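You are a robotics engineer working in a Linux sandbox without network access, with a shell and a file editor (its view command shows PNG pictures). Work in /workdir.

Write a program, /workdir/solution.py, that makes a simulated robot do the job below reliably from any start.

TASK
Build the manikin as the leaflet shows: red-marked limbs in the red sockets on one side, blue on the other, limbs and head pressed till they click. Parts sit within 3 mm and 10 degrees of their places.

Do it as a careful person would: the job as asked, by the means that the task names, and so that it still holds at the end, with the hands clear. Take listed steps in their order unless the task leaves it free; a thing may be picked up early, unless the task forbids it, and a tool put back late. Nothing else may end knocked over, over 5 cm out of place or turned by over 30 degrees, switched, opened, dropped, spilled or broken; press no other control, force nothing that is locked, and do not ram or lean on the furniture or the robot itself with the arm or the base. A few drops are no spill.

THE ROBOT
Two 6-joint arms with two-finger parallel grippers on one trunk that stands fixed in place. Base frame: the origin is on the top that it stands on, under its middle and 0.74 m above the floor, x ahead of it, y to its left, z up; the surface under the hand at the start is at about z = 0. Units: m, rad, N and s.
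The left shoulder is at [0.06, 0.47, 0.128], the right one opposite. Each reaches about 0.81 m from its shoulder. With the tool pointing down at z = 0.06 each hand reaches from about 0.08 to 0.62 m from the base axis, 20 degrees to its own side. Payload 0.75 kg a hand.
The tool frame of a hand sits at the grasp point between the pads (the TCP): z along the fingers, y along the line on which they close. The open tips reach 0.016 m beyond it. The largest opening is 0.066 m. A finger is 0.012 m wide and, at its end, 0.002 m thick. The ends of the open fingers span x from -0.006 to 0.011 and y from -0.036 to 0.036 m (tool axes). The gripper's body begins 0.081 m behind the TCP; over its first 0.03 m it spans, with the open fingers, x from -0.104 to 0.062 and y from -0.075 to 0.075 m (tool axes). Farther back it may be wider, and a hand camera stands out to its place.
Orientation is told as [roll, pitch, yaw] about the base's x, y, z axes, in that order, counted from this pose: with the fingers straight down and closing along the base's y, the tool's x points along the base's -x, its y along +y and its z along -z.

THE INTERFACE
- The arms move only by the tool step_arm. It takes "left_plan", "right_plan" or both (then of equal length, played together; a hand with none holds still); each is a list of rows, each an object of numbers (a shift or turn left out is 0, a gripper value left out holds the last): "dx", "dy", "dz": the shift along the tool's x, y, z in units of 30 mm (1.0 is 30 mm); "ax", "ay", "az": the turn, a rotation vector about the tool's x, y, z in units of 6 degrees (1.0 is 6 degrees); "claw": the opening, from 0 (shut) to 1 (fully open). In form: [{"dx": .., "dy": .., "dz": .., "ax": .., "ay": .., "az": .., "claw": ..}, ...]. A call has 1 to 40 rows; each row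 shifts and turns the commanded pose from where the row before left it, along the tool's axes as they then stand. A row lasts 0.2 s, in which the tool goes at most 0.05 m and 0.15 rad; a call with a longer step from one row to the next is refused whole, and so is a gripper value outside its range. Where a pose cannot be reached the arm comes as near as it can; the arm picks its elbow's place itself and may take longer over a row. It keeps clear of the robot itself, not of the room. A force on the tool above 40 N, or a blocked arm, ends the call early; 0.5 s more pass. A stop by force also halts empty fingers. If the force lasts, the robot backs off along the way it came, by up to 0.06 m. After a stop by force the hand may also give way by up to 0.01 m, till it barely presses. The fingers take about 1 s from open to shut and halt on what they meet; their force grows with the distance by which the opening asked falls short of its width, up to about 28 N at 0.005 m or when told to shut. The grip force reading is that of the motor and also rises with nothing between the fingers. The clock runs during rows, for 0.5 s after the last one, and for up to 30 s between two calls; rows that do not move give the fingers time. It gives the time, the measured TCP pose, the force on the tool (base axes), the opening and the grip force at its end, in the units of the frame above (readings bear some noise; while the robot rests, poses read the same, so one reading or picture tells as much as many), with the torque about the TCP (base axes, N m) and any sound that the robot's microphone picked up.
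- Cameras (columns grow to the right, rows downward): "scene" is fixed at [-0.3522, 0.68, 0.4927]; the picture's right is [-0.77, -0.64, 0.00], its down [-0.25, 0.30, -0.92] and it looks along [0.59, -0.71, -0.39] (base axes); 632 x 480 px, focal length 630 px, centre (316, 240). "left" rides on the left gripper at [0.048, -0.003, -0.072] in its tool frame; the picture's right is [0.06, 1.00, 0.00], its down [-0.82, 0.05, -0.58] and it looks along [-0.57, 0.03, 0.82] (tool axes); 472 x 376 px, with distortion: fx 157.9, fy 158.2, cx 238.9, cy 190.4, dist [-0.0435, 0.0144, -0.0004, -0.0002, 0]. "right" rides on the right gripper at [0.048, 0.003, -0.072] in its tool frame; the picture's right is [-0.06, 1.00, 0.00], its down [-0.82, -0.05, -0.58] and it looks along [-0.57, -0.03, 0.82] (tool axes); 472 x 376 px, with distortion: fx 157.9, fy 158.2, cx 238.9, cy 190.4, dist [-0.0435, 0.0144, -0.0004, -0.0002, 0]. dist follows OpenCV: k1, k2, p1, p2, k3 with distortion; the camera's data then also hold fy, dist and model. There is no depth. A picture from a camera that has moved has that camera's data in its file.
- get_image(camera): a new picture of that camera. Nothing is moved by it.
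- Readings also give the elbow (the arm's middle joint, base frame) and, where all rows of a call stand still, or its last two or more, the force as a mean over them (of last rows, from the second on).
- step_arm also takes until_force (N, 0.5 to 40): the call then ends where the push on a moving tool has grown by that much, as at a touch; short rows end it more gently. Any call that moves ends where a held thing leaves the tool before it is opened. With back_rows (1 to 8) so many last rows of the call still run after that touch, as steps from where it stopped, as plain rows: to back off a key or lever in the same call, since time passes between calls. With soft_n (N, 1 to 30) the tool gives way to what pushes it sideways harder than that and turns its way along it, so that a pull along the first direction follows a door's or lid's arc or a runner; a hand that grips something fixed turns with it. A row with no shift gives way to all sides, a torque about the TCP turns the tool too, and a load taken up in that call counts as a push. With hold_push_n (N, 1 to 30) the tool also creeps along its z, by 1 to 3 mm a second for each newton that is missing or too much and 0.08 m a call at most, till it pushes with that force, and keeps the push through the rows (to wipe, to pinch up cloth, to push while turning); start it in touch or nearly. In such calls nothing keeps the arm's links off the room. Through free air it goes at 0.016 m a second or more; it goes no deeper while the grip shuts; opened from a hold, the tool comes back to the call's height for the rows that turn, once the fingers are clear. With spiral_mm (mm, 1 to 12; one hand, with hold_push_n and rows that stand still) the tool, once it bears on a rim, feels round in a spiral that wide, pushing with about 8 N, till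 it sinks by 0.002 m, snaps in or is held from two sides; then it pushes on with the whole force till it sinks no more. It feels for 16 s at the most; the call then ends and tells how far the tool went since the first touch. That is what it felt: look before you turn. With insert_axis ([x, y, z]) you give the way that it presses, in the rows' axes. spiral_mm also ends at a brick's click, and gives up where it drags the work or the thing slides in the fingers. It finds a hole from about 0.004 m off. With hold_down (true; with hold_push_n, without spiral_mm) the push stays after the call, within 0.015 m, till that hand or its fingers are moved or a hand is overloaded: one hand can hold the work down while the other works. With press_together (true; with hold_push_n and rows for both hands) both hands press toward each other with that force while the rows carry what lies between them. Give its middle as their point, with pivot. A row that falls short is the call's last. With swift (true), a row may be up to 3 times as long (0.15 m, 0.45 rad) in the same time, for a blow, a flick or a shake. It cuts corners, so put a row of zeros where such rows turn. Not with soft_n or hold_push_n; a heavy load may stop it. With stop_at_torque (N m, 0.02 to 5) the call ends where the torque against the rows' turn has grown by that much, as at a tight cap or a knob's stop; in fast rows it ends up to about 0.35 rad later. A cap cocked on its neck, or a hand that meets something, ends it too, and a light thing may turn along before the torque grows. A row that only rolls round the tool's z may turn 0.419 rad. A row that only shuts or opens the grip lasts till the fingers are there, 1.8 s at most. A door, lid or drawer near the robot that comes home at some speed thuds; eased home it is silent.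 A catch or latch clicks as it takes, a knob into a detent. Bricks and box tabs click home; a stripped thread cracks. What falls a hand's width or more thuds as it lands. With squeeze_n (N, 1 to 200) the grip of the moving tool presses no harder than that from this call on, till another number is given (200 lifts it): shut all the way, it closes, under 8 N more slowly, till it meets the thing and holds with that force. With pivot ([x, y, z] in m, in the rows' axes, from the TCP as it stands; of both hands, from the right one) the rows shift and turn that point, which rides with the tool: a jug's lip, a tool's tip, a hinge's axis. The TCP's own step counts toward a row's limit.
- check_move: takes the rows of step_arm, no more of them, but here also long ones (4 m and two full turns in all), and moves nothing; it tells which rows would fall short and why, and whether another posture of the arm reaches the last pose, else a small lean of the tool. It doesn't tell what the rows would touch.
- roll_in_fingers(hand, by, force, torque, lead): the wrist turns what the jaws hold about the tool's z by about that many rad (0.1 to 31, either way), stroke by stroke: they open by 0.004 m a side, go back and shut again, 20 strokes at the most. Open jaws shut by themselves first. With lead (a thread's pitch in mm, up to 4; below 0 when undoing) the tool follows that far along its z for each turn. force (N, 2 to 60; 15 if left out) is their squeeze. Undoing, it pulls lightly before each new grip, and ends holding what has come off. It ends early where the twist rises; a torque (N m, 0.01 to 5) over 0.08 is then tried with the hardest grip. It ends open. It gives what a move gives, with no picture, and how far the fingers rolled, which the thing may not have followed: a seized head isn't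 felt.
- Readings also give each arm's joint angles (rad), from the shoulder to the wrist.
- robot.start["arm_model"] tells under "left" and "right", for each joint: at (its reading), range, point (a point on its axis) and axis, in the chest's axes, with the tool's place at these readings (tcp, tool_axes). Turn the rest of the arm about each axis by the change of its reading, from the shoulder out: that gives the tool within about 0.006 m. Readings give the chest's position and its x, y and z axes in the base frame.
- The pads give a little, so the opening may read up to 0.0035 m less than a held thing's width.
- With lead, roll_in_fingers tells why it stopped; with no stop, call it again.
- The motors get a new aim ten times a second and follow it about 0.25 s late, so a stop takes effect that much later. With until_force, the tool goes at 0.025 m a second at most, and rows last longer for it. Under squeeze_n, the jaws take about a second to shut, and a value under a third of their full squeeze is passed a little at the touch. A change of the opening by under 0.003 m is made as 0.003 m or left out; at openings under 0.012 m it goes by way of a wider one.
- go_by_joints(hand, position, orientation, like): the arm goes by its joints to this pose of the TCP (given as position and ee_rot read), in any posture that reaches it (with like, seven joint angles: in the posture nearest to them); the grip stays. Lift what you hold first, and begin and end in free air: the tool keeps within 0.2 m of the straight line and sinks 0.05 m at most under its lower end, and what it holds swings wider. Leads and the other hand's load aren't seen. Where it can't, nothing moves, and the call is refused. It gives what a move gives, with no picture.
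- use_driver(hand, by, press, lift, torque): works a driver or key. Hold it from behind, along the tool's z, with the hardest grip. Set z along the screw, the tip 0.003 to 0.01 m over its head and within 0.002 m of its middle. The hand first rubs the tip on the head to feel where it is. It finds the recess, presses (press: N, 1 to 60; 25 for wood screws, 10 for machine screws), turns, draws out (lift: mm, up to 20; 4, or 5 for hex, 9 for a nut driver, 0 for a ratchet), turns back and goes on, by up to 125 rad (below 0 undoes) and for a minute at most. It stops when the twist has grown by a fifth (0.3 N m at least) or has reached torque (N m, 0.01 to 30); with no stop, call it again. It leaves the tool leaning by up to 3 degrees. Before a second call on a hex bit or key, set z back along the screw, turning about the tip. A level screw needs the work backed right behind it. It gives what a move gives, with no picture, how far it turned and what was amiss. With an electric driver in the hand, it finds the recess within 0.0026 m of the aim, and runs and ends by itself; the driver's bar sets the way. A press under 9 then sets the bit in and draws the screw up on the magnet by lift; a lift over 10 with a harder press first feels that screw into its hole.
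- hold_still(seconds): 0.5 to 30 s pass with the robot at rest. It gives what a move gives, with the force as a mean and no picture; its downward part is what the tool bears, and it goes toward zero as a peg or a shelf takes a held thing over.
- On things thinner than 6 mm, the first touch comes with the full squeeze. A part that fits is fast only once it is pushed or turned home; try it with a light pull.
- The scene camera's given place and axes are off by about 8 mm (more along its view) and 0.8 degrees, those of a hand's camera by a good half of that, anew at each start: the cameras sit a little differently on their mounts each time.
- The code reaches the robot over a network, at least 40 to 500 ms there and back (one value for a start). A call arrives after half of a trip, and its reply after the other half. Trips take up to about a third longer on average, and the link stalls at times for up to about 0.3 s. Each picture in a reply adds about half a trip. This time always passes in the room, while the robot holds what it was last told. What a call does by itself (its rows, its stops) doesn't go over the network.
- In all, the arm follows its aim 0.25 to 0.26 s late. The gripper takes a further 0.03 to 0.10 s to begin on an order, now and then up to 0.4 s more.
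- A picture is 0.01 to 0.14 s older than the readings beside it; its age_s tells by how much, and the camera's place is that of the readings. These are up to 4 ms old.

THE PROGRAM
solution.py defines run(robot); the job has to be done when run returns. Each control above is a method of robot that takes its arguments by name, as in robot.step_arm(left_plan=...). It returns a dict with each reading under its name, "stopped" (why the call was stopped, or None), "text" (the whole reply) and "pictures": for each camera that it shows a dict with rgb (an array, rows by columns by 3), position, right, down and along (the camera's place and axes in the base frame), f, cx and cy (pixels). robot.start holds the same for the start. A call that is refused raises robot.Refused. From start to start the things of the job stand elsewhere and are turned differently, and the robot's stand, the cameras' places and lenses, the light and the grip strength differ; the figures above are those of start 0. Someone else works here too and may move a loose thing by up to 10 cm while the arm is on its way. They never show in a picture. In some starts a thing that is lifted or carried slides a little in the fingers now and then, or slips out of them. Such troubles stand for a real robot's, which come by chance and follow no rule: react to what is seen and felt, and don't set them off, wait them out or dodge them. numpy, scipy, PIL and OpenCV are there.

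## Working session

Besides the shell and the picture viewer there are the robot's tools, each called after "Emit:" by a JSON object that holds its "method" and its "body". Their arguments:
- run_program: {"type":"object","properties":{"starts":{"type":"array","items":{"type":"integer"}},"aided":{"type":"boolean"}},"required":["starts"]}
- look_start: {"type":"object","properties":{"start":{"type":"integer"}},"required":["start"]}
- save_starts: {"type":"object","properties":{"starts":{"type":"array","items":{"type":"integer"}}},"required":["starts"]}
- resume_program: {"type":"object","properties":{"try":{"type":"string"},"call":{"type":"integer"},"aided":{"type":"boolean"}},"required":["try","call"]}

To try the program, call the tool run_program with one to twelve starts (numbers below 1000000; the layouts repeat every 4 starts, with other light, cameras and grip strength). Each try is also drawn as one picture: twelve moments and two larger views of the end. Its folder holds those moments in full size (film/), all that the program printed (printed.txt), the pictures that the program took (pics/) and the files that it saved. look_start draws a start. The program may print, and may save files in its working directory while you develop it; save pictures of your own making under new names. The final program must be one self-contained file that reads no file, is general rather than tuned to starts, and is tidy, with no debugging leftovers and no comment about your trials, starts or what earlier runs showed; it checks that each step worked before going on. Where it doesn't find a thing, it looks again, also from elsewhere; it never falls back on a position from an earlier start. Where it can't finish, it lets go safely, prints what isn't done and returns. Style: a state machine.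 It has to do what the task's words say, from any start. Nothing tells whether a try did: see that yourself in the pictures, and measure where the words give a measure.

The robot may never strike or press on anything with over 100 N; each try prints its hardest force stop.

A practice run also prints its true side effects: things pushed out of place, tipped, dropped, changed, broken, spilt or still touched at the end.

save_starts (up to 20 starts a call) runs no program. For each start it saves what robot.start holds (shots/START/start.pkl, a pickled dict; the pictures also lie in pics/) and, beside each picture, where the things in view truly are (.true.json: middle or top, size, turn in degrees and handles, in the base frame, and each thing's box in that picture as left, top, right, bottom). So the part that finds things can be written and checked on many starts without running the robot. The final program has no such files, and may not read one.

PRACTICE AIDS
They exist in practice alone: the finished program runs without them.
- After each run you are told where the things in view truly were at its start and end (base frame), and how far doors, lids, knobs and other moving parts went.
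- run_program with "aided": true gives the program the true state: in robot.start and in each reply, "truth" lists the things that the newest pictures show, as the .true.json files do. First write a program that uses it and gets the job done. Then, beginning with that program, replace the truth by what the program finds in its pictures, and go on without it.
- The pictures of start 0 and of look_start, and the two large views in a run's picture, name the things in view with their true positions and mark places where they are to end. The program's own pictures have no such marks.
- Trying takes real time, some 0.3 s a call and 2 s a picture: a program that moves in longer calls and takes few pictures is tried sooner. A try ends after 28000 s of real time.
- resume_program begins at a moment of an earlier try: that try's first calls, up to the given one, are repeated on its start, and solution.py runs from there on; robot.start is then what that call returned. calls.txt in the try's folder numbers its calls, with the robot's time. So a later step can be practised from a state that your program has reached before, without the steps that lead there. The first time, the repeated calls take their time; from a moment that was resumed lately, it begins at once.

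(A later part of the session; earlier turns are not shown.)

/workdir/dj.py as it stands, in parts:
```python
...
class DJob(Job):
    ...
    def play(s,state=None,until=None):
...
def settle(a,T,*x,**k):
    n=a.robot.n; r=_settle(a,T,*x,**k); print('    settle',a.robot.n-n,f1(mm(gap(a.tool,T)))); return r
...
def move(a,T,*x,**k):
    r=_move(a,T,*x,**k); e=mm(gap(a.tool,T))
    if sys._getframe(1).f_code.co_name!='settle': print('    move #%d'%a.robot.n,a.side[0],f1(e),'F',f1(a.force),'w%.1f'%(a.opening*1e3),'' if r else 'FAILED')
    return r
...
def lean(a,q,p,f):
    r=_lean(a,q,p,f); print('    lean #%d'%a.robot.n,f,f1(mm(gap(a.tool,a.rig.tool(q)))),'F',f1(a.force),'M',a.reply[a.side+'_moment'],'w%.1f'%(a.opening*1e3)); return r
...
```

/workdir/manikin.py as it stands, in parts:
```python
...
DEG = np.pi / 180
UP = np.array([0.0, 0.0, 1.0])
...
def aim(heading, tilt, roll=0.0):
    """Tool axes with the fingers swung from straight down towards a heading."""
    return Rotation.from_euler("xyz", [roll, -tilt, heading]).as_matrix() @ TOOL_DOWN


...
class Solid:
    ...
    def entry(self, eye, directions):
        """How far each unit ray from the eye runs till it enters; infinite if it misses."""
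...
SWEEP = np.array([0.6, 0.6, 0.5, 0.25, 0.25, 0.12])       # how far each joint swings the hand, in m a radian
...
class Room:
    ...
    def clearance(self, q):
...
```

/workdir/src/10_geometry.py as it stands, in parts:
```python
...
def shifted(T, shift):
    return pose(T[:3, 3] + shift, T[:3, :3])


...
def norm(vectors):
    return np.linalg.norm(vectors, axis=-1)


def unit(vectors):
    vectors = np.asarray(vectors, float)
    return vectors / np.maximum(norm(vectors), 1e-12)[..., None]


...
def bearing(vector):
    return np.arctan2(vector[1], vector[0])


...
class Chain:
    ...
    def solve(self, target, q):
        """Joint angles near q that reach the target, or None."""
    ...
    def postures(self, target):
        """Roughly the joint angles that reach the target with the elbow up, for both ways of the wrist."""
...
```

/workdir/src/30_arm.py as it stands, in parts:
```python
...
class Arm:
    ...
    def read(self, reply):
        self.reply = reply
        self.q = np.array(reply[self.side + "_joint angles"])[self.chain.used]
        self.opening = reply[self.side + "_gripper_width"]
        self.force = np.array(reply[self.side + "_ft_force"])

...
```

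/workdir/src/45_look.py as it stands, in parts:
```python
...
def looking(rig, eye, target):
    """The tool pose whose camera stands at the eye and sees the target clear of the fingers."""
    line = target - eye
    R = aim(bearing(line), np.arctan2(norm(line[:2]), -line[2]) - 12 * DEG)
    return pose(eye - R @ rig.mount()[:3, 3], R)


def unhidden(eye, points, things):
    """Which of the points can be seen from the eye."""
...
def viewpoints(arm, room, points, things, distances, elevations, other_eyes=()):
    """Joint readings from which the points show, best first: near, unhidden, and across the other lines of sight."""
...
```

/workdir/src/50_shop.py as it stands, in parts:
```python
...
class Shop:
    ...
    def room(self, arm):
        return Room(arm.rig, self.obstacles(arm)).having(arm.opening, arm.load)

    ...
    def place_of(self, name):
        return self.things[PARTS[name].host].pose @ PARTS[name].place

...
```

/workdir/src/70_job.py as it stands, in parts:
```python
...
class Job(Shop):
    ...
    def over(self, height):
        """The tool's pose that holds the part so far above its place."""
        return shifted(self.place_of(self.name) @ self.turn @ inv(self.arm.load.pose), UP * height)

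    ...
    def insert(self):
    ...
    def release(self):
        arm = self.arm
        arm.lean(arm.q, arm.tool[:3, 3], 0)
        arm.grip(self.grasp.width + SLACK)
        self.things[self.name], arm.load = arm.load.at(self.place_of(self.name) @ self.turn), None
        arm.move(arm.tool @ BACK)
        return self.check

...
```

```bash
cd /workdir; cat src/30_arm.py src/35_plan.py
```

```text
# ---------------------------------------------------------------- moving an arm

FULL_OPENING = 0.066
STIFFNESS = np.array([43, 265, 227, 10.4, 37, 10.4])        # of each joint, in N m a radian
FRICTION = np.array([0.25, 0.33, 0.42, 0.15, 0.12, 0.22]) * DEG       # how far each joint trails its aim


def step_row(A, B):
    step = inv(A) @ B
    values = np.r_[step[:3, 3] / 0.03, rotvec(step[:3, :3]) / (6 * DEG)]
    return dict(zip(("dx", "dy", "dz", "ax", "ay", "az"), map(float, values)))


def eased(steps):
    """Shares of a way that is so many full steps long, with short steps at both ends."""
    count = int(np.ceil(steps)) + min(3, int(2 * steps))
    speeds = np.minimum(np.minimum(np.arange(1, count + 1), np.arange(count, 0, -1)), 2.5) if count else np.ones(1)
    return np.cumsum(speeds) / speeds.sum()


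class Arm:
    """Moves one arm along paths of joint readings, making up for its sag and friction."""

    def __init__(self, robot, side):
        self.robot, self.side = robot, side
        self.rig = Rig(robot.start, side)
        self.chain = self.rig.chain
        self.lag = np.zeros(6)      # how far the joints' aim leads them, beyond their sag
        self.load = None            # the thing in the fingers, posed in the tool's frame
        self.clicks = 0
        self.read(robot.start)
        self.goal = self.q          # where the arm would stand if nothing held it

    def read(self, reply):
        self.reply = reply
        self.q = np.array(reply[self.side + "_joint angles"])[self.chain.used]
        self.opening = reply[self.side + "_gripper_width"]
        self.force = np.array(reply[self.side + "_ft_force"])

    @property
    def tool(self):
        return self.rig.tool(self.q)

    def sag(self, q):
        T, points, axes = self.chain.forward(q)
        levers = np.cross(axes, T[:3, 3] - 0.12 * T[:3, 2] - points)[:, 2]
        return levers * (0, 0.036, 0.029, 0.09, 0.035, 0)

    def send(self, rows, **options):
        self.read(self.robot.step_arm(**{self.side + "_plan": rows}, **options))
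        text = self.reply["text"]
        self.clicks += any(line.startswith("heard") and ("snap" in line or "click" in line) for line in text.splitlines())
        return not self.reply["stopped"] and "out of reach" not in text

    def follow(self, path, touching=False):
        """Passes one set of joint readings a row; tells whether all the rows were played.

        In free air the next move starts from where the arm has got to; in touch, from where it was sent.
        """
        for first in range(0, len(path), 38):
            before = self.goal
            aims = [before + self.sag(before) + self.lag]
            for q in path[first:first + 38]:
                self.lag = np.clip(self.lag + q - before, -FRICTION, FRICTION)
                aims.append(q + self.sag(q) + self.lag)
                before = q
            poses = [self.chain.forward(q)[0] for q in aims]
            done = self.send([step_row(a, b) for a, b in zip(poses, poses[1:])] + [{}])
            self.goal = before if done and touching else self.q
            if not done:
                return False
        return True

    def line(self, target, step):
        """Joint readings along the straight way to the target, or None."""
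        q = self.goal
        start, path = self.rig.tool(q), []
        way = gap(target, start)
        for share in eased(max(norm(way[:3]) / step, norm(way[3:]) / min(0.12, 5 * step))):
            q = self.rig.solve(between(start, target, share), q)
            if q is None:
                return None
            path.append(q)
        return path

    def move(self, target, step=0.01, touching=False):
        path = self.line(target, step)
        return path is not None and self.follow(path, touching)

    def legs(self, corners, step=0.035):
        """Joint readings along straight ways from corner to corner, easing in and out of each."""
        path, start = [], self.q
        for goal in corners:
            tools = [self.rig.tool(q) for q in np.linspace(start, goal, 9)]
            ways = np.array([gap(a, b) for a, b in zip(tools, tools[1:])])
            pace = max(8 * norm(ways[:, :3]).max() / step, 8 * norm(ways[:, 3:]).max() / 0.125, np.abs(goal - start).max() / 0.16)
            path += [start + share * (goal - start) for share in eased(pace)]
            start = goal
        return path

    def settle(self, target, tolerance=0.0007, tries=6):
        """Creeps up on a pose nearby; gives the distance that is left."""
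        for turn in range(tries + 1):
            miss = gap(target, self.tool)
            left = max(norm(miss[:3] * (1, 1, 0.6)), 0.05 * norm(miss[3:]))
            if left < tolerance * (1 + 0.1 * turn) or turn == tries or not self.move(target):
                return left

    def lean(self, q, point, force):
        """Aims so far beyond these joint readings that the hand presses straight down on a point with that force."""
        _, points, axes = self.chain.forward(q + self.rig.errors[:6])
        goal = q + np.cross(axes, point - points) @ (-force * UP) / STIFFNESS
        return self.follow(np.linspace(self.goal, goal, int(np.abs(goal - self.goal).max() / 0.04) + 3)[1:], True)

    def grip(self, opening, **options):
        self.send([{"claw": float(np.clip(opening / FULL_OPENING, 0, 1))}, {}], **options)

    def look(self):
        picture = self.robot.get_image(camera=self.side)["pictures"][self.side]
        return View(picture, self.rig, self.q, self.opening)


# ---------------------------------------------------------------- keeping clear

LINK_RADII = (0.075, 0.06, 0.04, 0.04)      # pedestal, upper arm, forearm, wrist
SWEEP = np.array([0.6, 0.6, 0.5, 0.25, 0.25, 0.12])       # how far each joint swings the hand, in m a radian
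WIDE = 0.04     # clearances are not told beyond this
AMPLE = 0.01    # room enough for fingers that are placed with care


def link_ends(rig, q):
    tool, points, _ = rig.chain.forward(q + rig.errors[:6])
    return tool, np.array([points[1] * (1, 1, 0), points[1], points[2], points[4], tool[:3, 3] - 0.15 * tool[:3, 2]])


def arm_things(rig, q, opening):
    """A whole arm as things that are in the way."""
    tool, ends = link_ends(rig, q)
    links = [Solid(np.vstack([ball(a, radius), ball(b, radius)])[::5], "robot")
             for a, b, radius in zip(ends, ends[1:], LINK_RADII)]
    return hand_things(tool, opening) + [Thing("camera", HAND_CAMERA, tool, 0.012), Thing("arm", links, pose(), 0.02)]


class Room:
    """The space that one arm has, with its fingers at some opening and perhaps a load (posed in the tool's frame)."""

    def __init__(self, rig, things):
        self.rig, self.hand = rig, []
        self.points = np.vstack([apply(thing.pose, thing.skin()) for thing in things])
        self.tree = cKDTree(self.points)

    def having(self, opening, load=None):
        room = copy(self)
        room.hand = [(T, solid, 0.0) for T in finger_poses(opening) for solid in FINGER]
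        room.hand += [(pose(), solid, 0.003) for solid in PALM + HAND_CAMERA]
        room.hand += [(load.pose, solid, 0.0) for solid in load.solids] if load else []
        return room

    def hand_clearance(self, tool, extra=()):
        near = self.points[self.tree.query_ball_point(apply(tool, (0, 0, -0.04)), 0.17 + WIDE, return_sorted=False)]
        least = WIDE
        for T, solid, pad in self.hand:
            T = tool @ T
            offsets = near - apply(T, solid.middle)
            close = near[np.einsum("ij,ij->i", offsets, offsets) < (solid.radius + pad + least) ** 2]
            least = min(least, (solid.vertices @ T[2, :3]).min() + T[2, 3] - pad)
            if len(close):
                least = min(least, solid.distance((close - T[:3, 3]) @ T[:3, :3]).min() - pad)
            for centres, radius in extra:
                least = min(least, solid.distance((centres - T[:3, 3]) @ T[:3, :3]).min() - radius)
        return least

    def clearance(self, q):
        tool, ends = link_ends(self.rig, q)
        balls = [np.linspace(a, b, n) for a, b, n in zip(ends, ends[1:], (3, 7, 9, 3))]
        least = min(norm(balls[3][:, None] - balls[i]).min() - LINK_RADII[i] - LINK_RADII[3] for i in (0, 1))
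        least = min(least, norm((ends[3] - ends[1])[:2]) - 0.08)     # over its own shoulder the wrist is hard to steer
        for centres, radius in zip(balls[1:], LINK_RADII[1:]):
            distance = self.tree.query(centres, distance_upper_bound=radius + WIDE + 0.01)[0]
            least = min(least, distance.min() - radius - 0.008, centres[:, 2].min() - radius - 0.008)
        return min(least, self.hand_clearance(tool, list(zip(balls[:2], LINK_RADII))))

    def reach(self, start, goal, margin):
        """How much of the straight way between two joint readings is free, as a share."""
        length, share, good = max(np.abs(goal - start) @ SWEEP, 1e-6), 0.0, 0.0
        while True:
            spare = self.clearance(start + share * (goal - start)) - margin
            if spare < 0 or share == 1:
                return good if spare < 0 else 1.0
            good, share = share, min(1.0, share + (1.5 * spare + 0.008) / length)

    def route(self, start, goal, margin=0.015):
        """Corners of a free way between two joint readings, or None; two random trees grow till they meet."""
        margin = min(margin, self.clearance(start) - 0.001, self.clearance(goal) - 0.001)
        if self.reach(start, goal, margin) == 1:
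            return [goal]
        random = np.random.default_rng(0)
        trees = [[[start]], [[goal]]]

        def grow(tree, towards):
            way = min(tree, key=lambda way: np.abs(way[-1] - towards) @ SWEEP)
            share = self.reach(way[-1], towards, margin)
            tree.append(way + [way[-1] + share * (towards - way[-1])])
            return share

        for turn in range(160):
            this, that = trees[turn % 2], trees[1 - turn % 2]
            towards = start + random.random() * (goal - start) + random.normal(size=6) * (0.25 + turn / 200)
            if grow(this, np.clip(towards + (0, -0.25, -0.1, 0, 0, 0), *self.rig.limits.T)) > 0 and grow(that, this[-1][-1]) == 1:
                way, corners = trees[0][-1] + trees[1][-1][-2::-1], [start]
                while len(way) > 1:
                    far = next(i for i in range(len(way) - 1, 0, -1) if i == 1 or self.reach(way[0], way[i], margin) == 1)
                    way = way[far:]
                    corners.append(way[0])
                return corners[1:]
        return None
```

```bash
cd /workdir; cat src/40_grasp.py src/45_look.py src/50_shop.py
```

```text
# ---------------------------------------------------------------- choosing a grasp

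class Part:
    """How a part is taken and where it goes, in millimetres and degrees."""

    def __init__(self, host, place, rise, holds, headings, tilts, clicks=False, round_=False):
        self.host, self.place = host, pose(np.array(place) / 1000)      # the place is in the host's frame
        self.rise = rise / 1000         # how far above its place it is just free
        self.holds = holds              # a point between the pads, the part's axis and width there, how far up the pads
        self.headings, self.tilts, self.clicks = np.array(headings) * DEG, np.array(tilts) * DEG, clicks
        self.turns = [pose(rotation=rot(UP * a * DEG)) for a in (range(0, 360, 15) if round_ else [0])]

    def grasps(self):
        for point, axis, width, depth in self.holds:
            lean = rot(np.cross(UP, unit(axis)))
            for heading in self.headings:
                for tilt in self.tilts:
                    R = lean @ aim(heading, tilt)
                    yield Grasp(pose(np.array(point) / 1000 - R @ (0.004, 0, depth / 1000), R), width / 1000)


AROUND = range(0, 360, 10)
PARTS = {       # in the order of the leaflet
    "red leg": Part("stand", (-19.4, -4.5, 19.5), 12, [((0.4, 2.9, 72), UP, 18, 10)], AROUND, (52, 60, 68, 76), clicks=True),
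    "blue leg": Part("stand", (34.1, -12.6, 19.5), 12, [((-4.3, -6.4, 74.5), (-15, 7, 113), 18, 9)], AROUND, (45, 52, 60, 68),
                     clicks=True),
    "pelvis": Part("stand", (0, 0, 160), 137, [((0, 0, 15), UP, 39, 7)], (0, 180), range(42, 62, 3)),
    "waist": Part("stand", (0, 0, 192), 105, [((0, 0, 11), UP, 34, 9)], [0], (35, 42, 50), round_=True),
    "chest": Part("stand", (0, 0, 210), 87, [((0, 0, 38), UP, 42, 6)], (0, 180), range(15, 65, 2)),
    "neck": Part("stand", (0, 0, 268), 29, [((0, 0, 10), UP, 20, 10)], [0], (20, 28, 36), round_=True),
    "head": Part("stand", (0, 0, 283), 14, [((0, 0, 23), UP, 33, 7)], [0], (20, 30, 40, 50), clicks=True, round_=True),
    "red arm": Part("chest", (-33.1, 0, 43), 14.5, [((-2, -0.8, 11), UP, 19, 9)], range(-20, 21, 5), range(70, 101, 5),
                    clicks=True),
    "blue arm": Part("chest", (33.1, 0, 43), 14.5, [((8.5, -1.7, 11), UP, 19, 9)], range(160, 201, 5), range(20, 71, 10),
                     clicks=True),
}
PLAY = 0.018        # how much wider than a part the fingers come at it
SLACK = 0.005       # how much wider than a part the fingers leave it
BACK = pose((0, 0, -0.045))
Grasp = namedtuple("Grasp", "tool width")       # the tool's pose in the part's frame, and the width between the pads
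Way = namedtuple("Way", "clearance postures")


def clear_way(stops, enough=0.0):
    """The least clearance over (room, tool pose) stops in the better posture, and the joint readings of the stops."""
    best = Way(-1.0, None)
    options = [stops[0][0].rig.postures(tool) for _, tool in stops]
    for q in sorted(options[0], key=lambda q: abs(q[3])) if all(options) else []:
        way = [q]
        for choices in options[1:]:
            way.append(min(choices, key=lambda q: np.abs(q - way[-1]).max()))
        if np.abs(np.array(way)[:, 4]).min() < 0.15 or np.abs(np.diff(way, axis=0)).max(initial=0) > 0.8:
            continue
        least = AMPLE
        for (room, _), q in zip(stops, way):
            least = min(least, room.clearance(q)) if least > enough else least
        if least > max(enough, best.clearance + 0.001):
            best = Way(least, way)
    return best


def picking(room, tool, width):
    """Stops of taking a part, in a room without that part."""
    around, holding = room.having(width + PLAY), room.having(width)
    return [(around, tool @ BACK), (around, between(tool, tool @ BACK, 0.5)), (around, tool), (holding, shifted(tool, UP * 0.035))]


def placing(room, tool, width, rise):
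    """Stops of lowering a part to its place and leaving it, in a room without that part."""
    around, holding = room.having(width + SLACK), room.having(width)
    return ([(holding, shifted(tool, UP * height)) for height in np.linspace(rise + 0.015, 0.005, int(rise / 0.03) + 2)]
            + [(around, between(tool, tool @ BACK, share)) for share in (0, 0.5, 1)])


def best_way(options, enough=0.0):
    """Of several (label, stops), the label and the way of the clearest; near ties go to the wrist that is turned less."""
    ways = [(label, clear_way(stops, enough)) for label, stops in options]
    return max(ways, key=lambda entry: merit_of(entry[1]))


def merit_of(way):
    if way.postures is None:
        return -1.0
    return way.clearance - 0.0002 * abs(way.postures[0][3]) - 0.002 * max(0.0, 0.7 - abs(way.postures[0][4]))


# ---------------------------------------------------------------- choosing where to look from

def looking(rig, eye, target):
    """The tool pose whose camera stands at the eye and sees the target clear of the fingers."""
    line = target - eye
    R = aim(bearing(line), np.arctan2(norm(line[:2]), -line[2]) - 12 * DEG)
    return pose(eye - R @ rig.mount()[:3, 3], R)


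def unhidden(eye, points, things):
    """Which of the points can be seen from the eye."""
    depth, seen = norm(points - eye), np.ones(len(points), bool)
    for thing in things:
        origin, rays = apply(inv(thing.pose), eye), unit(points - eye) @ thing.pose[:3, :3]
        for solid in thing.solids:
            seen &= solid.entry(origin, rays) > depth - 0.002
    return seen


def viewpoints(arm, room, points, things, distances, elevations, other_eyes=()):
    """Joint readings from which the points show, best first: near, unhidden, and across the other lines of sight."""
    target, found = points.mean(0), []
    for distance in distances:
        for elevation in np.array(elevations) * DEG:
            for azimuth in np.arange(0, 360, 20) * DEG:
                line = np.r_[np.cos(elevation) * np.array([np.cos(azimuth), np.sin(azimuth)]), np.sin(elevation)]
                across = min([min(norm(np.cross(line, unit(eye - target))), 0.85) for eye in other_eyes], default=1)
                for q in arm.rig.postures(looking(arm.rig, target + distance * line, target)):
                    merit = across * np.sqrt(distances[0] / distance) - 0.1 * np.abs(q - arm.q) @ SWEEP
                    if abs(q[4]) > 0.25:
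                        found.append((merit, q, target + distance * line))
    found.sort(key=lambda entry: -entry[0])
    for wanted in (0.85, 0.5):
        for _, q, eye in found:
            if room.clearance(q) > 0.013 and unhidden(eye, points, things).mean() > wanted:
                yield q


# ---------------------------------------------------------------- what is known, and the moves that rely on it

class Trouble(Exception):
    """A step that did not work."""


def spread_of(shift, height, lean, turn):
    """A pose's uncertainty, from millimetres sideways and up, and degrees of lean and turn."""
    return np.r_[np.array([shift, shift, height]) / 1000, np.array([lean, lean, turn]) * DEG]


class Shop:
    """The two arms and the things around them."""

    def __init__(self, robot):
        self.arms = [Arm(robot, side) for side in SIDES]
        self.things = {"trunk": Thing("trunk", TRUNK, pose(), 0.012)}       # all that is not in a hand
        self.built = []

    def other(self, arm):
        return self.arms[1 - self.arms.index(arm)]

    def scene(self, *left_out):
        loads = [arm.load.at(arm.tool @ arm.load.pose) for arm in self.arms if arm.load]
        return [thing for thing in list(self.things.values()) + loads if thing.name not in left_out]

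    def obstacles(self, arm, *left_out):
        other = self.other(arm)
        return self.scene(arm.load and arm.load.name, *left_out) + arm_things(other.rig, other.q, other.opening)

    def room(self, arm):
        return Room(arm.rig, self.obstacles(arm)).having(arm.opening, arm.load)

    def figure(self, left_out=()):
        """The stand with what is built on it, as one thing."""
        stand = self.things["stand"]
        parts = [Solid(apply(inv(stand.pose) @ self.things[name].pose, solid.vertices), solid.material)
                 for name in self.built if name not in left_out for solid in SHAPES[name]]
        return Thing("stand", stand.solids + parts, stand.pose)

    def put(self, name, where):
        """Notes a thing's pose; what it bears goes with it."""
        change = where @ inv(self.things[name].pose)
        for borne in self.built if name == "stand" else []:
            self.things[borne].pose = change @ self.things[borne].pose
        self.things[name].pose = where

    def place_of(self, name):
        return self.things[PARTS[name].host].pose @ PARTS[name].place

    def travel(self, arm, q):
        """Takes the arm to these joint readings on a free way; tells whether it got there."""
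        for _ in range(3):
            corners = self.room(arm).route(arm.q, q)
            if corners is None:
                return False
            if arm.follow(arm.legs(corners)) and np.abs(arm.q - q).max() < 0.1:
                return True
        return False

    def park(self, arm):
        side = 1 if arm.side == "left" else -1
        q = arm.rig.postures(pose((0.32, 0.47 * side, 0.35), aim(-10 * side * DEG, 35 * DEG)))[0]
        if np.abs(arm.q - q).max() > 0.15 and not self.travel(arm, q):
            raise Trouble(f"the {arm.side} arm finds no way aside")

    def bring(self, arm, q):
        """Travels with the other arm out of the way."""
        self.park(self.other(arm))
        if not self.travel(arm, q):
            raise Trouble(f"the {arm.side} arm finds no free way")

    def look(self, arm):
        view, other = arm.look(), self.other(arm)
        view.robot = hand_things(view.tool, view.opening)[:2] + arm_things(other.rig, other.q, other.opening)
        return view

    def spy(self, arm, target, count, elevations=(10, 22, 35), through=(), eyes=()):
        """Up to so many close views of a point, from directions that cross."""
        if arm.opening < FULL_OPENING - 0.005:
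            arm.grip(FULL_OPENING)
        points, views = target + 0.004 * np.vstack([np.eye(3), -np.eye(3)]), []
        for _ in range(count):
            options = viewpoints(arm, self.room(arm), points, self.obstacles(arm, *through), (0.115, 0.14, 0.18), elevations,
                                 [view.pose[:3, 3] for view in views] or eyes)
            if any(self.travel(arm, q) for q in islice(options, 4)):
                arm.send([{}])
                views.append(self.look(arm))
        return views

    def refit(self, views, spreads):
        """Corrects the poses of the named things, which may be in a hand; gives the names of those that don't fit."""
        guesses, hands = [], {arm.load.name: arm for arm in self.arms if arm.load}
        for name, spread in spreads.items():
            if name in hands:
                arm = hands[name]
                guesses.append((arm.load.at(arm.tool @ arm.load.pose), spread, inv(arm.load.pose)[:3, 3]))
            elif name == "stand":
                self.put(name, flat_pose(*self.things[name].pose[:2, 3], 0, bearing(self.things[name].pose[:3, 0])))
                guesses.append((self.figure(spreads), spread, np.zeros(3)))
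            else:
                guesses.append((self.things[name], spread, np.zeros(3)))
        self.fits = dict(zip(spreads, fit(guesses, views, self.scene(*spreads, *(self.built if "stand" in spreads else [])))))
        for name, found in sorted(self.fits.items(), key=lambda entry: entry[0] != "stand"):
            if found.score > FITS and name in hands:
                hands[name].load.pose = inv(hands[name].tool) @ found.pose
            elif found.score > FITS:
                self.put(name, found.pose)
        return [name for name, found in self.fits.items() if found.score <= FITS]
```

```bash
cd /workdir; cat src/70_job.py; cat dj.py; cat dv.py; cat build.py
```

```text
# ---------------------------------------------------------------- the job, as a state machine

class Job(Shop):
    """Each state does one step, checks it, and gives the next state."""

    def choose(self):
        left = [name for name in PARTS if name not in self.built]
        if not left:
            return self.finish
        self.name, self.part = left[0], PARTS[left[0]]
        best = (-1.0,)
        for arm in self.arms:
            room = Room(arm.rig, self.scene(self.name))
            for grasp in self.part.grasps():
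                turn, way = best_way([(turn, picking(room, self.things[self.name].pose @ turn @ grasp.tool, grasp.width))
                                      for turn in self.part.turns])
                if merit_of(way) > best[0]:
                    merit = min(merit_of(way), merit_of(self.way_to_place(room, grasp)[1]))
                    if merit > best[0]:
                        best = merit, arm, Grasp(turn @ grasp.tool, grasp.width), way
        if len(best) == 1:
            raise Trouble(f"no grasp for the {self.name}")
        _, self.arm, self.grasp, self.way = best
        return self.reach

    def way_to_place(self, room, grasp):
        place = self.place_of(self.name)
        return best_way([(turn, placing(room, place @ turn @ grasp.tool, grasp.width, self.part.rise)) for turn in self.part.turns])

    def reach(self):
        arm, thing = self.arm, self.things[self.name]
        arm.grip(self.grasp.width + PLAY)
        self.bring(arm, self.way.postures[0])
        views = []
        for stop in (BACK, pose()):
            arm.move(thing.pose @ self.grasp.tool @ stop, 0.012)
            views.append(self.look(arm))
            if self.refit(views, {self.name: spread_of(2, 1, 0.7, 2)}):
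                raise Trouble(f"the {self.name} is not where it was")
        arm.settle(thing.pose @ self.grasp.tool, 0.001, 4)
        return self.take

    def take(self):
        arm = self.arm
        tool = arm.tool
        arm.grip(0)
        if abs(arm.opening + 0.002 - self.grasp.width) > 0.005:
            raise Trouble(f"the fingers missed the {self.name}")
        arm.load = self.things.pop(self.name)
        arm.load.pose = inv(tool) @ arm.load.pose
        arm.move(shifted(arm.tool, UP * 0.035), 0.005)
        if self.refit([self.look(arm)], {self.name: spread_of(2, 2, 3, 3)}):
            raise Trouble(f"the {self.name} does not show in the hand")
        return self.carry

    def carry(self):
        arm = self.arm
        grasp = Grasp(inv(arm.load.pose), self.grasp.width)
        self.turn, way = self.way_to_place(Room(arm.rig, self.scene(self.name)), grasp)
        if way.postures is None:
            raise Trouble(f"no way to the place of the {self.name}")
        self.bring(arm, way.postures[0])
        return self.align

    def over(self, height):
        """The tool's pose that holds the part so far above its place."""
        return shifted(self.place_of(self.name) @ self.turn @ inv(self.arm.load.pose), UP * height)

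    def align(self):
        arm, part = self.arm, self.part
        arm.move(self.over(part.rise + 0.01))
        joint = self.place_of(self.name)[:3, 3] + UP * (0.005 + (part.rise if part.place[0, 3] == 0 else 0))
        views = [self.look(arm)]
        views += self.spy(self.other(arm), joint, 2, through=(self.name, part.host), eyes=[views[0].pose[:3, 3]])
        spreads = {self.name: spread_of(2, 2, 3, 3), "stand": spread_of(2, 0.7, 0.01, 1 if joint[2] < 0.1 else 0.2)}
        spreads.setdefault(part.host, spread_of(1.5, 1, 1, 3))
        if self.refit(views, spreads):
            raise Trouble(f"the {self.name} or its place does not show")
        return self.insert

    def height(self):
        return (self.arm.tool @ self.arm.load.pose)[2, 3] - self.place_of(self.name)[2, 3]

    def insert(self):
        arm, part = self.arm, self.part
        arm.settle(self.over(part.rise + 0.006), 0.0015, 2)
        arm.settle(self.over(part.rise + 0.002), 0.0007, 6)
        self.clicks = arm.clicks
        height = part.rise + 0.002
        while height > 0:
            height = max(0.0, height - (0.004 if height > part.rise - 0.014 else 0.025))
            arm.move(self.over(height), 0.004, touching=True)
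            if self.height() - height > 0.006 or arm.force[2] > 18:
                break
        if self.height() > 0.005:
            arm.move(self.over(part.rise + 0.01), 0.005, touching=True)
            return self.align
        return self.press if part.clicks else self.release

    def press(self):
        arm = self.arm
        q, point = arm.q, self.place_of(self.name)[:3, 3]
        for force in range(8, 36, 3):
            if arm.clicks > self.clicks or self.height() < -0.005 or not arm.lean(q, point, force):
                break
        return self.release

    def release(self):
        arm = self.arm
        arm.lean(arm.q, arm.tool[:3, 3], 0)
        arm.grip(self.grasp.width + SLACK)
        self.things[self.name], arm.load = arm.load.at(self.place_of(self.name) @ self.turn), None
        arm.move(arm.tool @ BACK)
        return self.check

    def check(self):
        views = [self.look(arm) for arm in self.arms]
        self.refit(views, {self.name: spread_of(1.5, 2, 1, 2), "stand": spread_of(2, 0.7, 0.01, 0.2)})
        self.built.append(self.name)
        return self.choose

    def finish(self):
        for arm in self.arms:
            self.park(arm)
# dev wrapper round Job: logs, truth, checkpoints
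from dv import *
import manikin as M
class Log:
    """robot proxy that counts calls and logs"""
    def __init__(s,robot,start=None,n=0):
        s._r=robot; s.start=start or robot.start; s.n=n; s.Refused=robot.Refused; s.truth={}
    def __getattr__(s,k):
        f=getattr(s._r,k)
        def g(**kw):
            s.n+=1; r=f(**kw)
            for t in r.get('truth') or []: s.truth[NAMES.get(t['name'],t['name'])]=t
            if k!='get_image':
                x=news(r); o={a:b for a,b in kw.items() if not a.endswith('_plan') and a!='insert_axis'}
                sd='left' if 'left_plan' in kw else 'right'
                if x or o: print('      #%d t%.0f'%(s.n,r['time']),sd[0],o or '','F',r[sd+'_ft_force'],'w',r[sd+'_gripper_width'],*[y.replace('; the commanded pose is now the measured one','*') for y in x])
            return r
        return g
def f1(x): return np.array2string(np.asarray(x),precision=1,suppress_small=True,separator=' ').replace('  ',' ').replace('[ ','[')
class DJob(Job):
    def __init__(s,robot,start,resume=None):
        sys.stdout=open('out.txt','w',buffering=1); s.start=start; s.log=[]; s.state=''
        if resume:
            ck=pickle.load(open(f'/workdir/runs/{resume[0]}/ck/{resume[1]}.pkl','rb')); s.R=Log(robot,ck['start'],ck['n'])
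        else: s.R=Log(robot)
        super().__init__(s.R)
        if resume:
            for a,d in zip(s.arms,ck['arms']): a.rig.errors=d['errors']; a.read(d['reply']); a.lag=d['lag']; a.goal=d.get('goal',a.q); a.clicks=d['clicks']; a.load=d['load'] and Thing(d['load'][0],SHAPES[d['load'][0]],d['load'][1])
            s.things={n:Thing(n,SHAPES[n],T) if n in SHAPES else o for n,(T,o) in ck['things'].items()}; s.__dict__.update(ck['misc'])
            if ck['arm'] is not None: s.arm=s.arms[ck['arm']]
            if 'name' in ck['misc']: s.part=PARTS[s.name]
            s.first=ck['state']
    def save(s,state):
        os.makedirs('ck',exist_ok=True); st={k:v for k,v in s.R.start.items()}
        pickle.dump(dict(start=st,n=s.R.n,state=state,arm=s.arms.index(s.arm) if hasattr(s,'arm') else None,
          arms=[dict(errors=a.rig.errors,reply={k:v for k,v in a.reply.items() if k not in('pictures','arm_model')},lag=a.lag,goal=a.goal,clicks=a.clicks,load=a.load and (a.load.name,a.load.pose)) for a in s.arms],
          things={n:(t.pose,None if n in SHAPES else t) for n,t in s.things.items()},
          misc={k:v for k,v in s.__dict__.items() if k in('built','name','grasp','way','turn','clicks','tries','clicked')}),open(f'ck/{s.R.n}.pkl','wb'))
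    def look(s,arm):
        v=super().look(arm); o=s.other(arm); v.tag='%d'%s.R.n
        s.log.append(dict(tag=v.tag,state=s.state,name=getattr(s,'name',''),side=arm.side,rgb=v.rgb,q=v.q,opening=v.opening,focal=v.focal,centre=v.centre,dist=v.dist,other=(o.q,o.opening),truth=dict(s.R.truth),scene={t.name:t.pose for t in s.scene()}))
        return v
    def noted(s,views):
        for e in s.log[-8:]:
            if e['tag'] in [v.tag for v in views]: e['scene']={t.name:t.pose for t in s.scene()}
    def tru(s,name,T):
        t=s.R.truth.get(name)
        if not t or name not in SHAPES: return ''
        P=np.vstack([x.vertices for x in SHAPES[name]]); c=apply(T,(P.min(0)+P.max(0))/2)
        return 'vs truth %s yaw %.0f tilt %.1f/%d'%(f1(1000*(c-t['centre'])),wrap(bearing(T[:3,0])-t['yaw']*DEG)/DEG,tilt_of(T)/DEG,t['tilt'])
    def refit(s,views,spreads,*a,**k):
        T={t.name:t.pose for t in s.scene()}; r=super().refit(views,spreads,*a,**k); s.noted(views); N={t.name:t.pose for t in s.scene()}
        for n,f in s.fits.items(): print('   fit',n,','.join(v.tag for v in views),'%.2f/%d'%f[1:],f1(mm(gap(f.pose,T[n]))),s.tru(n,f.pose))
        return r
    def known(s):
        cal=pickle.load(open(f'/workdir/cal{s.start}.pkl','rb'))
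        for a in s.arms: a.rig.errors=cal[a.side][0]
        s.things=world(s.start); l,r=s.arms
        r.move(shifted(r.tool,UP*.03),.03); l.move(shifted(l.tool,UP*.1),.03); return s.choose
    def dump(s): pickle.dump(dict(log=s.log,start=s.R.start,errors=[a.rig.errors for a in s.arms]),open('log.pkl','wb'))
    def play(s,state=None,until=None):
        state=getattr(s,state or s.first); t0=time.time()
        try:
          while state:
            s.state=state.__name__; s.save(s.state); a=getattr(s,'arm',None); x=''
            if a and a.load and s.state in('insert','press','release'): x='off '+f1(mm(gap(inv(s.place_of(s.name)@s.turn)@a.tool@a.load.pose,pose())))
            if s.state=='reach': G=s.grasp.tool; x='%s h%.0f t%.0f c%.0f q%s'%(a.side,bearing(-G[:3,0]+G[:3,2])/DEG,np.arccos(min(1,-G[2,2]))/DEG,s.way.clearance*1e3,f1(s.way.postures[0]))
            print('#%d'%s.R.n,s.state,getattr(s,'name',''),'t%.0f real%.0f'%(max(a.reply['time'] for a in s.arms),time.time()-t0),'w%.1f'%(a.opening*1e3) if a else '',x)
            if until and until(s): break
            state=state()
        except Trouble as e: print('TROUBLE',e)
        finally: s.dump()
_settle=Arm.settle
def settle(a,T,*x,**k):
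    n=a.robot.n; r=_settle(a,T,*x,**k); print('    settle',a.robot.n-n,f1(mm(gap(a.tool,T)))); return r
Arm.settle=settle
_move=dj_move=Arm.move
def move(a,T,*x,**k):
    r=_move(a,T,*x,**k); e=mm(gap(a.tool,T))
    if sys._getframe(1).f_code.co_name!='settle': print('    move #%d'%a.robot.n,a.side[0],f1(e),'F',f1(a.force),'w%.1f'%(a.opening*1e3),'' if r else 'FAILED')
    return r
Arm.move=move
_lean=dj_lean=Arm.lean
def lean(a,q,p,f):
    r=_lean(a,q,p,f); print('    lean #%d'%a.robot.n,f,f1(mm(gap(a.tool,a.rig.tool(q)))),'F',f1(a.force),'M',a.reply[a.side+'_moment'],'w%.1f'%(a.opening*1e3)); return r
Arm.lean=lean
def load(run):
    """views of a run, with .things"""
    D=pickle.load(open(f'/workdir/runs/{run}/log.pkl','rb')); rigs={k:Rig(D['start'],k) for k in SIDES}
    for k,e in zip(SIDES,D['errors']): rigs[k].errors=e
    V={}
    for e in D['log']:
        rig=rigs[e['side']]; T=rig.chain.forward(e['q'])[0]@rig.told_mount
        v=View(dict(rgb=e['rgb'],f=e['focal'][0],fy=e['focal'][1],cx=e['centre'][0]+.5,cy=e['centre'][1]+.5,dist=e['dist'],position=T[:3,3],right=T[:3,0],down=T[:3,1],along=T[:3,2]),rig,e['q'],e['opening'])
        v.tag=e['tag']; v.e=e; v.robot=hand_things(v.tool,v.opening)[:2]+arm_things(rigs['left' if e['side']=='right' else 'right'],*e['other'])
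        v.things={n:Thing(n,SHAPES[n],T) for n,T in e['scene'].items() if n in SHAPES}; V[int(v.tag)]=v
    return V
def show(run,tags=None,cols=4,k=1,lines=True,pick=None):
    from mod import tile
    V=load(run); ims=[]
    for t,v in V.items():
        if (tags and t not in tags) or (pick and not pick(v.e)): continue
        im=cv2.resize(v.rgb[...,::-1],None,fx=k,fy=k,interpolation=cv2.INTER_CUBIC); th=list(v.things.values())
        for x in th if lines else []:
            p,_,_=visible_outline(v,x,th,4/k)
            for a in v.project(apply(x.pose,p)): cv2.circle(im,tuple(int(round(b)) for b in (a+.5)*k-.5),0 if k<2 else 1,(255,0,255),-1)
        im=np.ascontiguousarray(im[::-1,::-1]); cv2.putText(im,'%d %s %s %s'%(t,v.e['side'][0],v.e['state'],v.e['name']),(2,14),0,.5,(0,255,255),1); ims.append(im)
    tile(ims,cols)
# dev helpers on top of manikin.py
from manikin import *
import pickle,sys,time,json,os
np.set_printoptions(precision=2,suppress=True,linewidth=200)
def P(x,y,z,head=0,tilt=0,roll=0): return pose([x,y,z],aim(head*DEG,tilt*DEG,roll*DEG))
def mm(g): return np.asarray(g)*np.r_[[1000]*3,[1/DEG]*3][:len(g)]
def news(r): return [l for l in r['text'].split('\n') if not l.startswith(('left_','right_','time','chest','left joints allow','right joints allow'))]
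class Dev:
    def __init__(s,robot,start):
        sys.stdout=open('out.txt','w',buffering=1)
        st=pickle.load(open(f'/workdir/shots/{start}/start.pkl','rb')); now=robot.start
        class R:
            def __getattr__(_,k): return st if k=='start' else getattr(robot,k)
        s.robot=robot; s.arms={k:Arm(R(),k) for k in SIDES}; s.log=[]
        cal=pickle.load(open(f'/workdir/cal{start}.pkl','rb'))
        for k,a in s.arms.items():
            a.rig.errors=cal[k][0]
            if k+'_joint angles' in now: a.read(now)
        s.l,s.r=s.arms['left'],s.arms['right']
    def say(s,a,tag,T=None):
        print(tag,a.side[0],'t',a.reply['time'],'at',a.tool[:3,3]*1000,'' if T is None else mm(gap(a.tool,T)),'F',a.force,'w',a.opening,a.reply[a.side+'_grasp_force'],a.reply['stopped'] or '',*news(a.reply))
    def go(s,a,*Ts,step=.03,tag='go',**kw):
        for T in Ts:
            p=a.line(T,step=step)
            if p is None: print('NO IK',T[:3,3]); return False
            ok=a.follow(p,**kw)
            if not ok: break
        s.say(a,tag,T); return ok
    def snap(s,a,tag):
        g=s.robot.get_image(camera=a.side); o=[b for b in s.arms.values() if b is not a][0]
        s.log.append(dict(cam=a.side,tag=tag,pic=g['pictures'][a.side],r={k:v for k,v in a.reply.items() if k not in('pictures','arm_model')},truth=g.get('truth'),other=(o.q,o.opening)))
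        pickle.dump(s.log,open('log.pkl','wb')); return g
def sim(start,side,Ts):
    import dev
    st=pickle.load(open(f'/workdir/shots/{start}/start.pkl','rb'))
    class R: start=st
    a=Arm(R,side); ch=dev.Chain(st,side); tr=dev.truth(start)
    for i,T in enumerate(Ts):
        p=a.line(T)
        if p is None: print(i,'NO IK'); continue
        a.q=p[-1]; print(i,T[:3,3],'%.3f %s'%min(dev.clearance(dev.spheres(ch,q),tr) for q in p),a.q,'minq5 %.2f'%min(abs(q[4]) for q in p))
def eye_at(eye,target,roll=0,down=15):
    """tool pose whose camera is at eye, target 'down' degrees off the tool z towards the camera axis"""
    d=np.array(target,float)-eye; R=aim(bearing(d),np.arctan2(norm(d[:2]),-d[2])-down*DEG,roll*DEG)
    return pose(np.array(eye)-R@[0.048,0,-0.072],R)
NAMES={'manikin stand':'stand','manikin pelvis':'pelvis','manikin waist ball':'waist','manikin chest':'chest','manikin neck':'neck','manikin head':'head','straight manikin leg':'red leg','bent manikin leg':'blue leg','raised manikin arm':'red arm','hanging manikin arm':'blue arm'}
def leaflet(c,yaw): return Thing('leaflet',solids((cuboid((-210,210),(-97,97),[0])+cuboid((-210,210),(50,60),[265]),'paper')),flat_pose(c[0],c[1],0,yaw),0.012)
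def world(s):
    import dev
    tr=dev.truth(s); fp=lambda n:flat_pose(*tr[n]['centre'][:2],0,tr[n]['yaw']*DEG)
    W={a:fp(b) for a,b in(('stand','stand'),('pelvis','pelvis'),('waist','waist ball'),('neck','neck'),('head','head'),('chest','chest'),('red holder','limb holderL'),('blue holder','limb holderR'))}
    F=pickle.load(open('/workdir/shape2.pkl','rb'))[1]
    for a,b,h,hh in(('red leg','straight leg','red holder','limb holderL'),('red arm','raised arm','red holder','limb holderL'),('blue leg','bent leg','blue holder','limb holderR'),('blue arm','hanging arm','blue holder','limb holderR')): W[a]=shifted(W[h]@inv(F[h])@F[a],UP*F[h][2,3])
    W={n:Thing(n,SHAPES[n],T) for n,T in W.items()}
    W['leaflet']=leaflet(tr['leaflet']['centre'],tr['leaflet']['yaw']*DEG); W['trunk']=Thing('trunk',TRUNK,pose(),.012)
    return W
class Exp(Dev):
    """experiments with the true world"""
    def __init__(s,robot,start):
        super().__init__(robot,start); s.W=world(start); s.held={}
        F=pickle.load(open('/workdir/shape2.pkl','rb'))[1]
        if start==2: s.W['stand'].pose=flat_pose(*F['stand'][:2,3],0,-96.5*DEG)
    def other(s,a): return s.r if a is s.l else s.l
    def obstacles(s,a,skip=()):
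        o=s.other(a); L=[t for n,t in s.W.items() if n not in skip and n not in [h.name for h in s.held.values()]]+arm_things(o.rig,o.q,o.opening)
        if o.side in s.held: L.append(s.held[o.side].at(o.tool@s.held[o.side].pose))
        return L
    def room(s,a): return Room(a.rig,s.obstacles(a)).having(a.opening,s.held.get(a.side))
    def travel(s,a,q,tag='travel'):
        c=s.room(a).route(a.q,q)
        if c is None: print('NO ROUTE'); raise SystemExit
        ok=a.follow(a.legs(c)); s.say(a,tag+str(len(c)),a.rig.tool(q))
        if not ok or np.abs(a.q-q).max()>.1: print('OFF',a.q,q)
        return ok
    def spy(s,a,c,tag,dist=(.1,.13,.17),el=(5,20,35),eyes=(),r=.004,skip=()):
        pts=c+r*np.vstack([np.eye(3),-np.eye(3)])
        for q in viewpoints(a,s.room(a),pts,[t for t in s.obstacles(a) if t.name not in skip],dist,el,eyes):
            if s.room(a).route(a.q,q): s.travel(a,q,'spy'); a.send([{}]); s.snap(a,tag); return (a.tool@a.rig.mount())[:3,3]
        print('NO VIEW')
    def park(s,a):
        y=1 if a is s.l else -1
        s.travel(a,min(a.rig.postures(P(.3,.4*y,.34,-20*y,30)),key=lambda q:abs(q[3])),'park')
    def tell(s,g,*names):
        for t in g.get('truth') or []:
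            if NAMES.get(t['name']) in names: print('   T',{k:v for k,v in t.items() if k not in('box','size','handles')})
    def fine(s,a,T,n=3):
        for i in range(n):
            a.follow(a.line(T,step=.01)); e=mm(gap(a.tool,T)); print('    fine',e)
            if norm(e[:3])<.6: break
def grasp(point,depth,h,t,flip=0):
    R=aim(h*DEG,t*DEG)@rot((0,0,flip*np.pi)); return pose(np.array(point)/1000-R@(.004,0,depth/1000),R)
def bestpick(d,a,n,cands,w):
    others=d.obstacles(a,[n]); rooms=(Room(a.rig,others+[d.W[n]]),Room(a.rig,others))
    r=[(clear_way(picking(rooms,d.W[n],G,w)),G) for G in cands]
    (c,way),G=max(r,key=lambda x:round(x[0][0],3)); print('pick',n,c,[round(x[0][0]*1000) for x in r]); return G,way
def take(d,a,n,G,way,w):
    d.w=w; a.grip(w+PLAY); d.travel(a,way[0]); T=d.W[n].pose@G
    d.go(a,T,step=.012); d.fine(a,T,2); a.grip(0); d.say(a,'shut',T); T=a.tool
    d.held[a.side]=d.W[n].at(inv(T)@d.W[n].pose); d.go(a,shifted(T,UP*.04),step=.006); return T
def portrait(d,a,n,count,dist,seed=0):
    b=d.other(a); H=d.held[a.side]; rng=np.random.default_rng(seed); sy=1 if a is d.l else -1; got=[]
    sk=H.skin(); mid=(sk.min(0)+sk.max(0))/2; k=0
    for trial in range(200):
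        if len(got)>=count: break
        T=P(rng.uniform(.17,.27),sy*rng.uniform(.06,.14),rng.uniform(.25,.36),-sy*rng.uniform(20,110),rng.uniform(40,90))@pose(rotation=rot((0,0,rng.uniform(-2.5,2.5)*(trial>0))))
        qs=[q for q in a.rig.postures(T) if q[4]>.4 and abs(q[3])<1.7 and d.room(a).clearance(q)>.02]
        if not qs: continue
        keep=a.q; a.q=qs[0]; Tp=T@H.pose; c=apply(Tp,mid); room=d.room(b); found=[]
        for j in range(300):
            u=unit(rng.normal(size=3)); e=c+u*dist; ul=u@Tp[:3,:3]
            if any(ul@g>.85 for g in got+[f[1] for f in found]): continue
            for q in b.rig.postures(looking(b.rig,e,c)):
                if q[4]>.3 and abs(q[3])<1.7 and room.clearance(q)>.013 and unhidden(e,apply(Tp,sk[::40]),arm_things(a.rig,a.q,max(a.opening,d.w))).mean()>.6: found.append((q,ul)); break
            if len(found)==3: break
        a.q=keep
        if len(found)<(3 if trial<15 else 2 if trial<50 else 1) or not d.room(a).route(a.q,qs[0]): continue
        d.travel(a,qs[0])
        for q,ul in found:
            if d.room(b).route(b.q,q): d.travel(b,q); b.send([{}]); d.snap(b,f'{n}{len(got)}'); d.log[-1]['H']=H.pose; got.append(ul); print('view',ul)
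        d.park(b)
    d.snap(a,f'{n}own'); d.log[-1]['H']=H.pose
def putback(d,a,n,T,w):
    up=shifted(T,UP*.04); d.travel(a,min(a.rig.postures(up),key=lambda q:np.abs(q-d.pickq).max())); d.go(a,shifted(T,UP*.02),step=.008); d.go(a,shifted(T,UP*.002),step=.004,until_force=15); a.grip(w+PLAY); del d.held[a.side]; d.go(a,T@BACK,step=.012)
import glob,sys
txt=''.join(open(f).read() for f in sorted(glob.glob('/workdir/src/*.py')))
open('/workdir/manikin.py','w').write(txt)
if len(sys.argv)>1: open('/workdir/solution.py','w').write(txt)
```

View /workdir/start0/pics/000_scene.png

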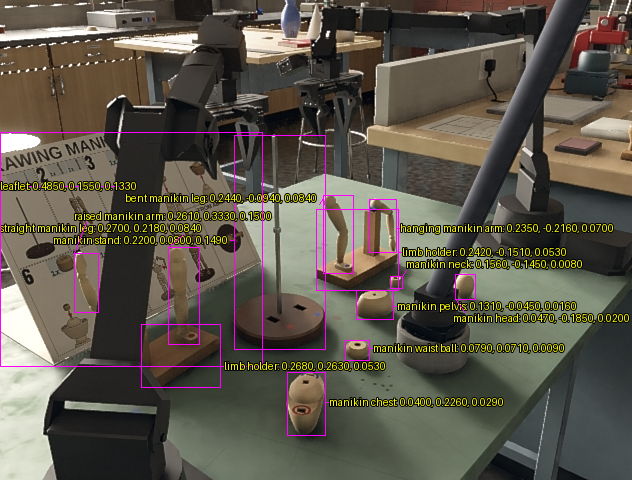

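```bash
cd /workdir; export OMP_NUM_THREADS=1; python - <<'E'
import re
def sub(f,a,b):
    t=open(f).read(); assert t.count(a)==1,(f,a,t.count(a)); open(f,'w').write(t.replace(a,b))
sub('src/30_arm.py','[43, 265, 227, 10.4, 37, 10.4]','[90, 205, 220, 45, 95, 30]')
t=open('src/45_look.py').read()
t=t[:t.index('def viewpoints')]+'''def viewpoints(arm, room, points, things, distances, elevations, other_eyes=()):
    """Joint readings from which the points show, best first: near, unhidden, and across the other lines of sight."""
    target, found = points.mean(0), []
    for distance, elevation, azimuth in product(distances, np.array(elevations) * DEG, np.arange(0, 360, 15) * DEG):
        line = np.r_[np.cos(elevation) * np.array([np.cos(azimuth), np.sin(azimuth)]), np.sin(elevation)]
        eye = target + distance * line
        across = min([min(norm(np.cross(line, unit(other - target))), 0.85) for other in other_eyes], default=1)
        options = [(q, swing) for swing in (0, -0.5, 0.5) for q in arm.rig.postures(looking(arm.rig, eye, target, swing))
                   if abs(q[4]) > 0.25 and across > 0.3]
        worth = across * np.sqrt(distances[0] / distance) * unhidden(eye, points, things).mean() ** 2 if options else 0
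        found += [(worth - 0.1 * np.abs(q - arm.q) @ SWEEP - 0.2 * abs(swing), q) for q, swing in options if worth > 0.15]
    return (q for _, q in sorted(found, key=lambda entry: -entry[0]) if room.clearance(q) > 0.013)
'''
t=t.replace('def looking(rig, eye, target):','def looking(rig, eye, target, swing=0.0):').replace('aim(bearing(line), np','aim(bearing(line) + swing, np')
open('src/45_look.py','w').write(t)
sub('src/50_shop.py','(0.115, 0.14, 0.18), elevations','(0.115, 0.15, 0.2), elevations')
sub('src/50_shop.py','elevations=(10, 22, 35)','elevations=(10, 24, 40)')
t=open('src/70_job.py').read()
a=t.index('    def insert(self):'); b=t.index('    def release(self):')
t=t[:a]+'''    def insert(self):
        arm, part = self.arm, self.part
        arm.settle(self.over(part.rise + 0.006), 0.0015, 2)
        arm.settle(self.over(part.rise + 0.002), 0.0007, 6)
        self.clicks = arm.clicks
        height = part.rise + 0.002
        while height > 0:
            height = max(0.0, height - (0.004 if height > part.rise - 0.014 else 0.025))
            arm.move(self.over(height), 0.004, touching=True)
            if self.height() - height > 0.006 or arm.force[2] > 18:
                break
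        if self.height() > part.rise - 0.002:
            arm.move(self.over(part.rise + 0.01), 0.005, touching=True)
            return self.align
        return self.press if part.clicks or self.height() > 0.004 else self.release

    def press(self):
        arm = self.arm
        point = self.place_of(self.name)[:3, 3]
        q = arm.rig.solve(shifted(arm.tool, -UP * self.height()), arm.q)
        for force in range(4, 36, 3):
            if arm.clicks > self.clicks or self.height() < -0.006 or not arm.lean(q, point, force):
                break
        return self.release

'''+t[b:]
open('src/70_job.py','w').write(t)
E
python build.py
cat > solution.py <<'E'
import sys; sys.path.insert(0,'/workdir')
from dj import *
def run(robot):
    DJob(robot,2,('013_start2',307)).play()
E
ls runs; ls runs/013_start2/ck | sort -n | tr '\n' ' '
```

```text
002_start1
003_start2
004_start2
005_start2
005_start6
006_start2
007_start2
008_start2
009_start2
010_start2
011_start2
012_start2
013_start2
014_start2
015_start2
015_start7
0.pkl 2.pkl 10.pkl 13.pkl 14.pkl 22.pkl 34.pkl 36.pkl 39.pkl 41.pkl 52.pkl 55.pkl 56.pkl 65.pkl 76.pkl 84.pkl 94.pkl 102.pkl 111.pkl 112.pkl 115.pkl 117.pkl 127.pkl 130.pkl 132.pkl 140.pkl 157.pkl 160.pkl 162.pkl 171.pkl 174.pkl 176.pkl 185.pkl 201.pkl 204.pkl 206.pkl 215.pkl 218.pkl 220.pkl 228.pkl 238.pkl 241.pkl 243.pkl 254.pkl 257.pkl 259.pkl 269.pkl 281.pkl 284.pkl 286.pkl 294.pkl 297.pkl 299.pkl 307.pkl 313.pkl 321.pkl 329.pkl 337.pkl 349.pkl 357.pkl 368.pkl 376.pkl 383.pkl 
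```

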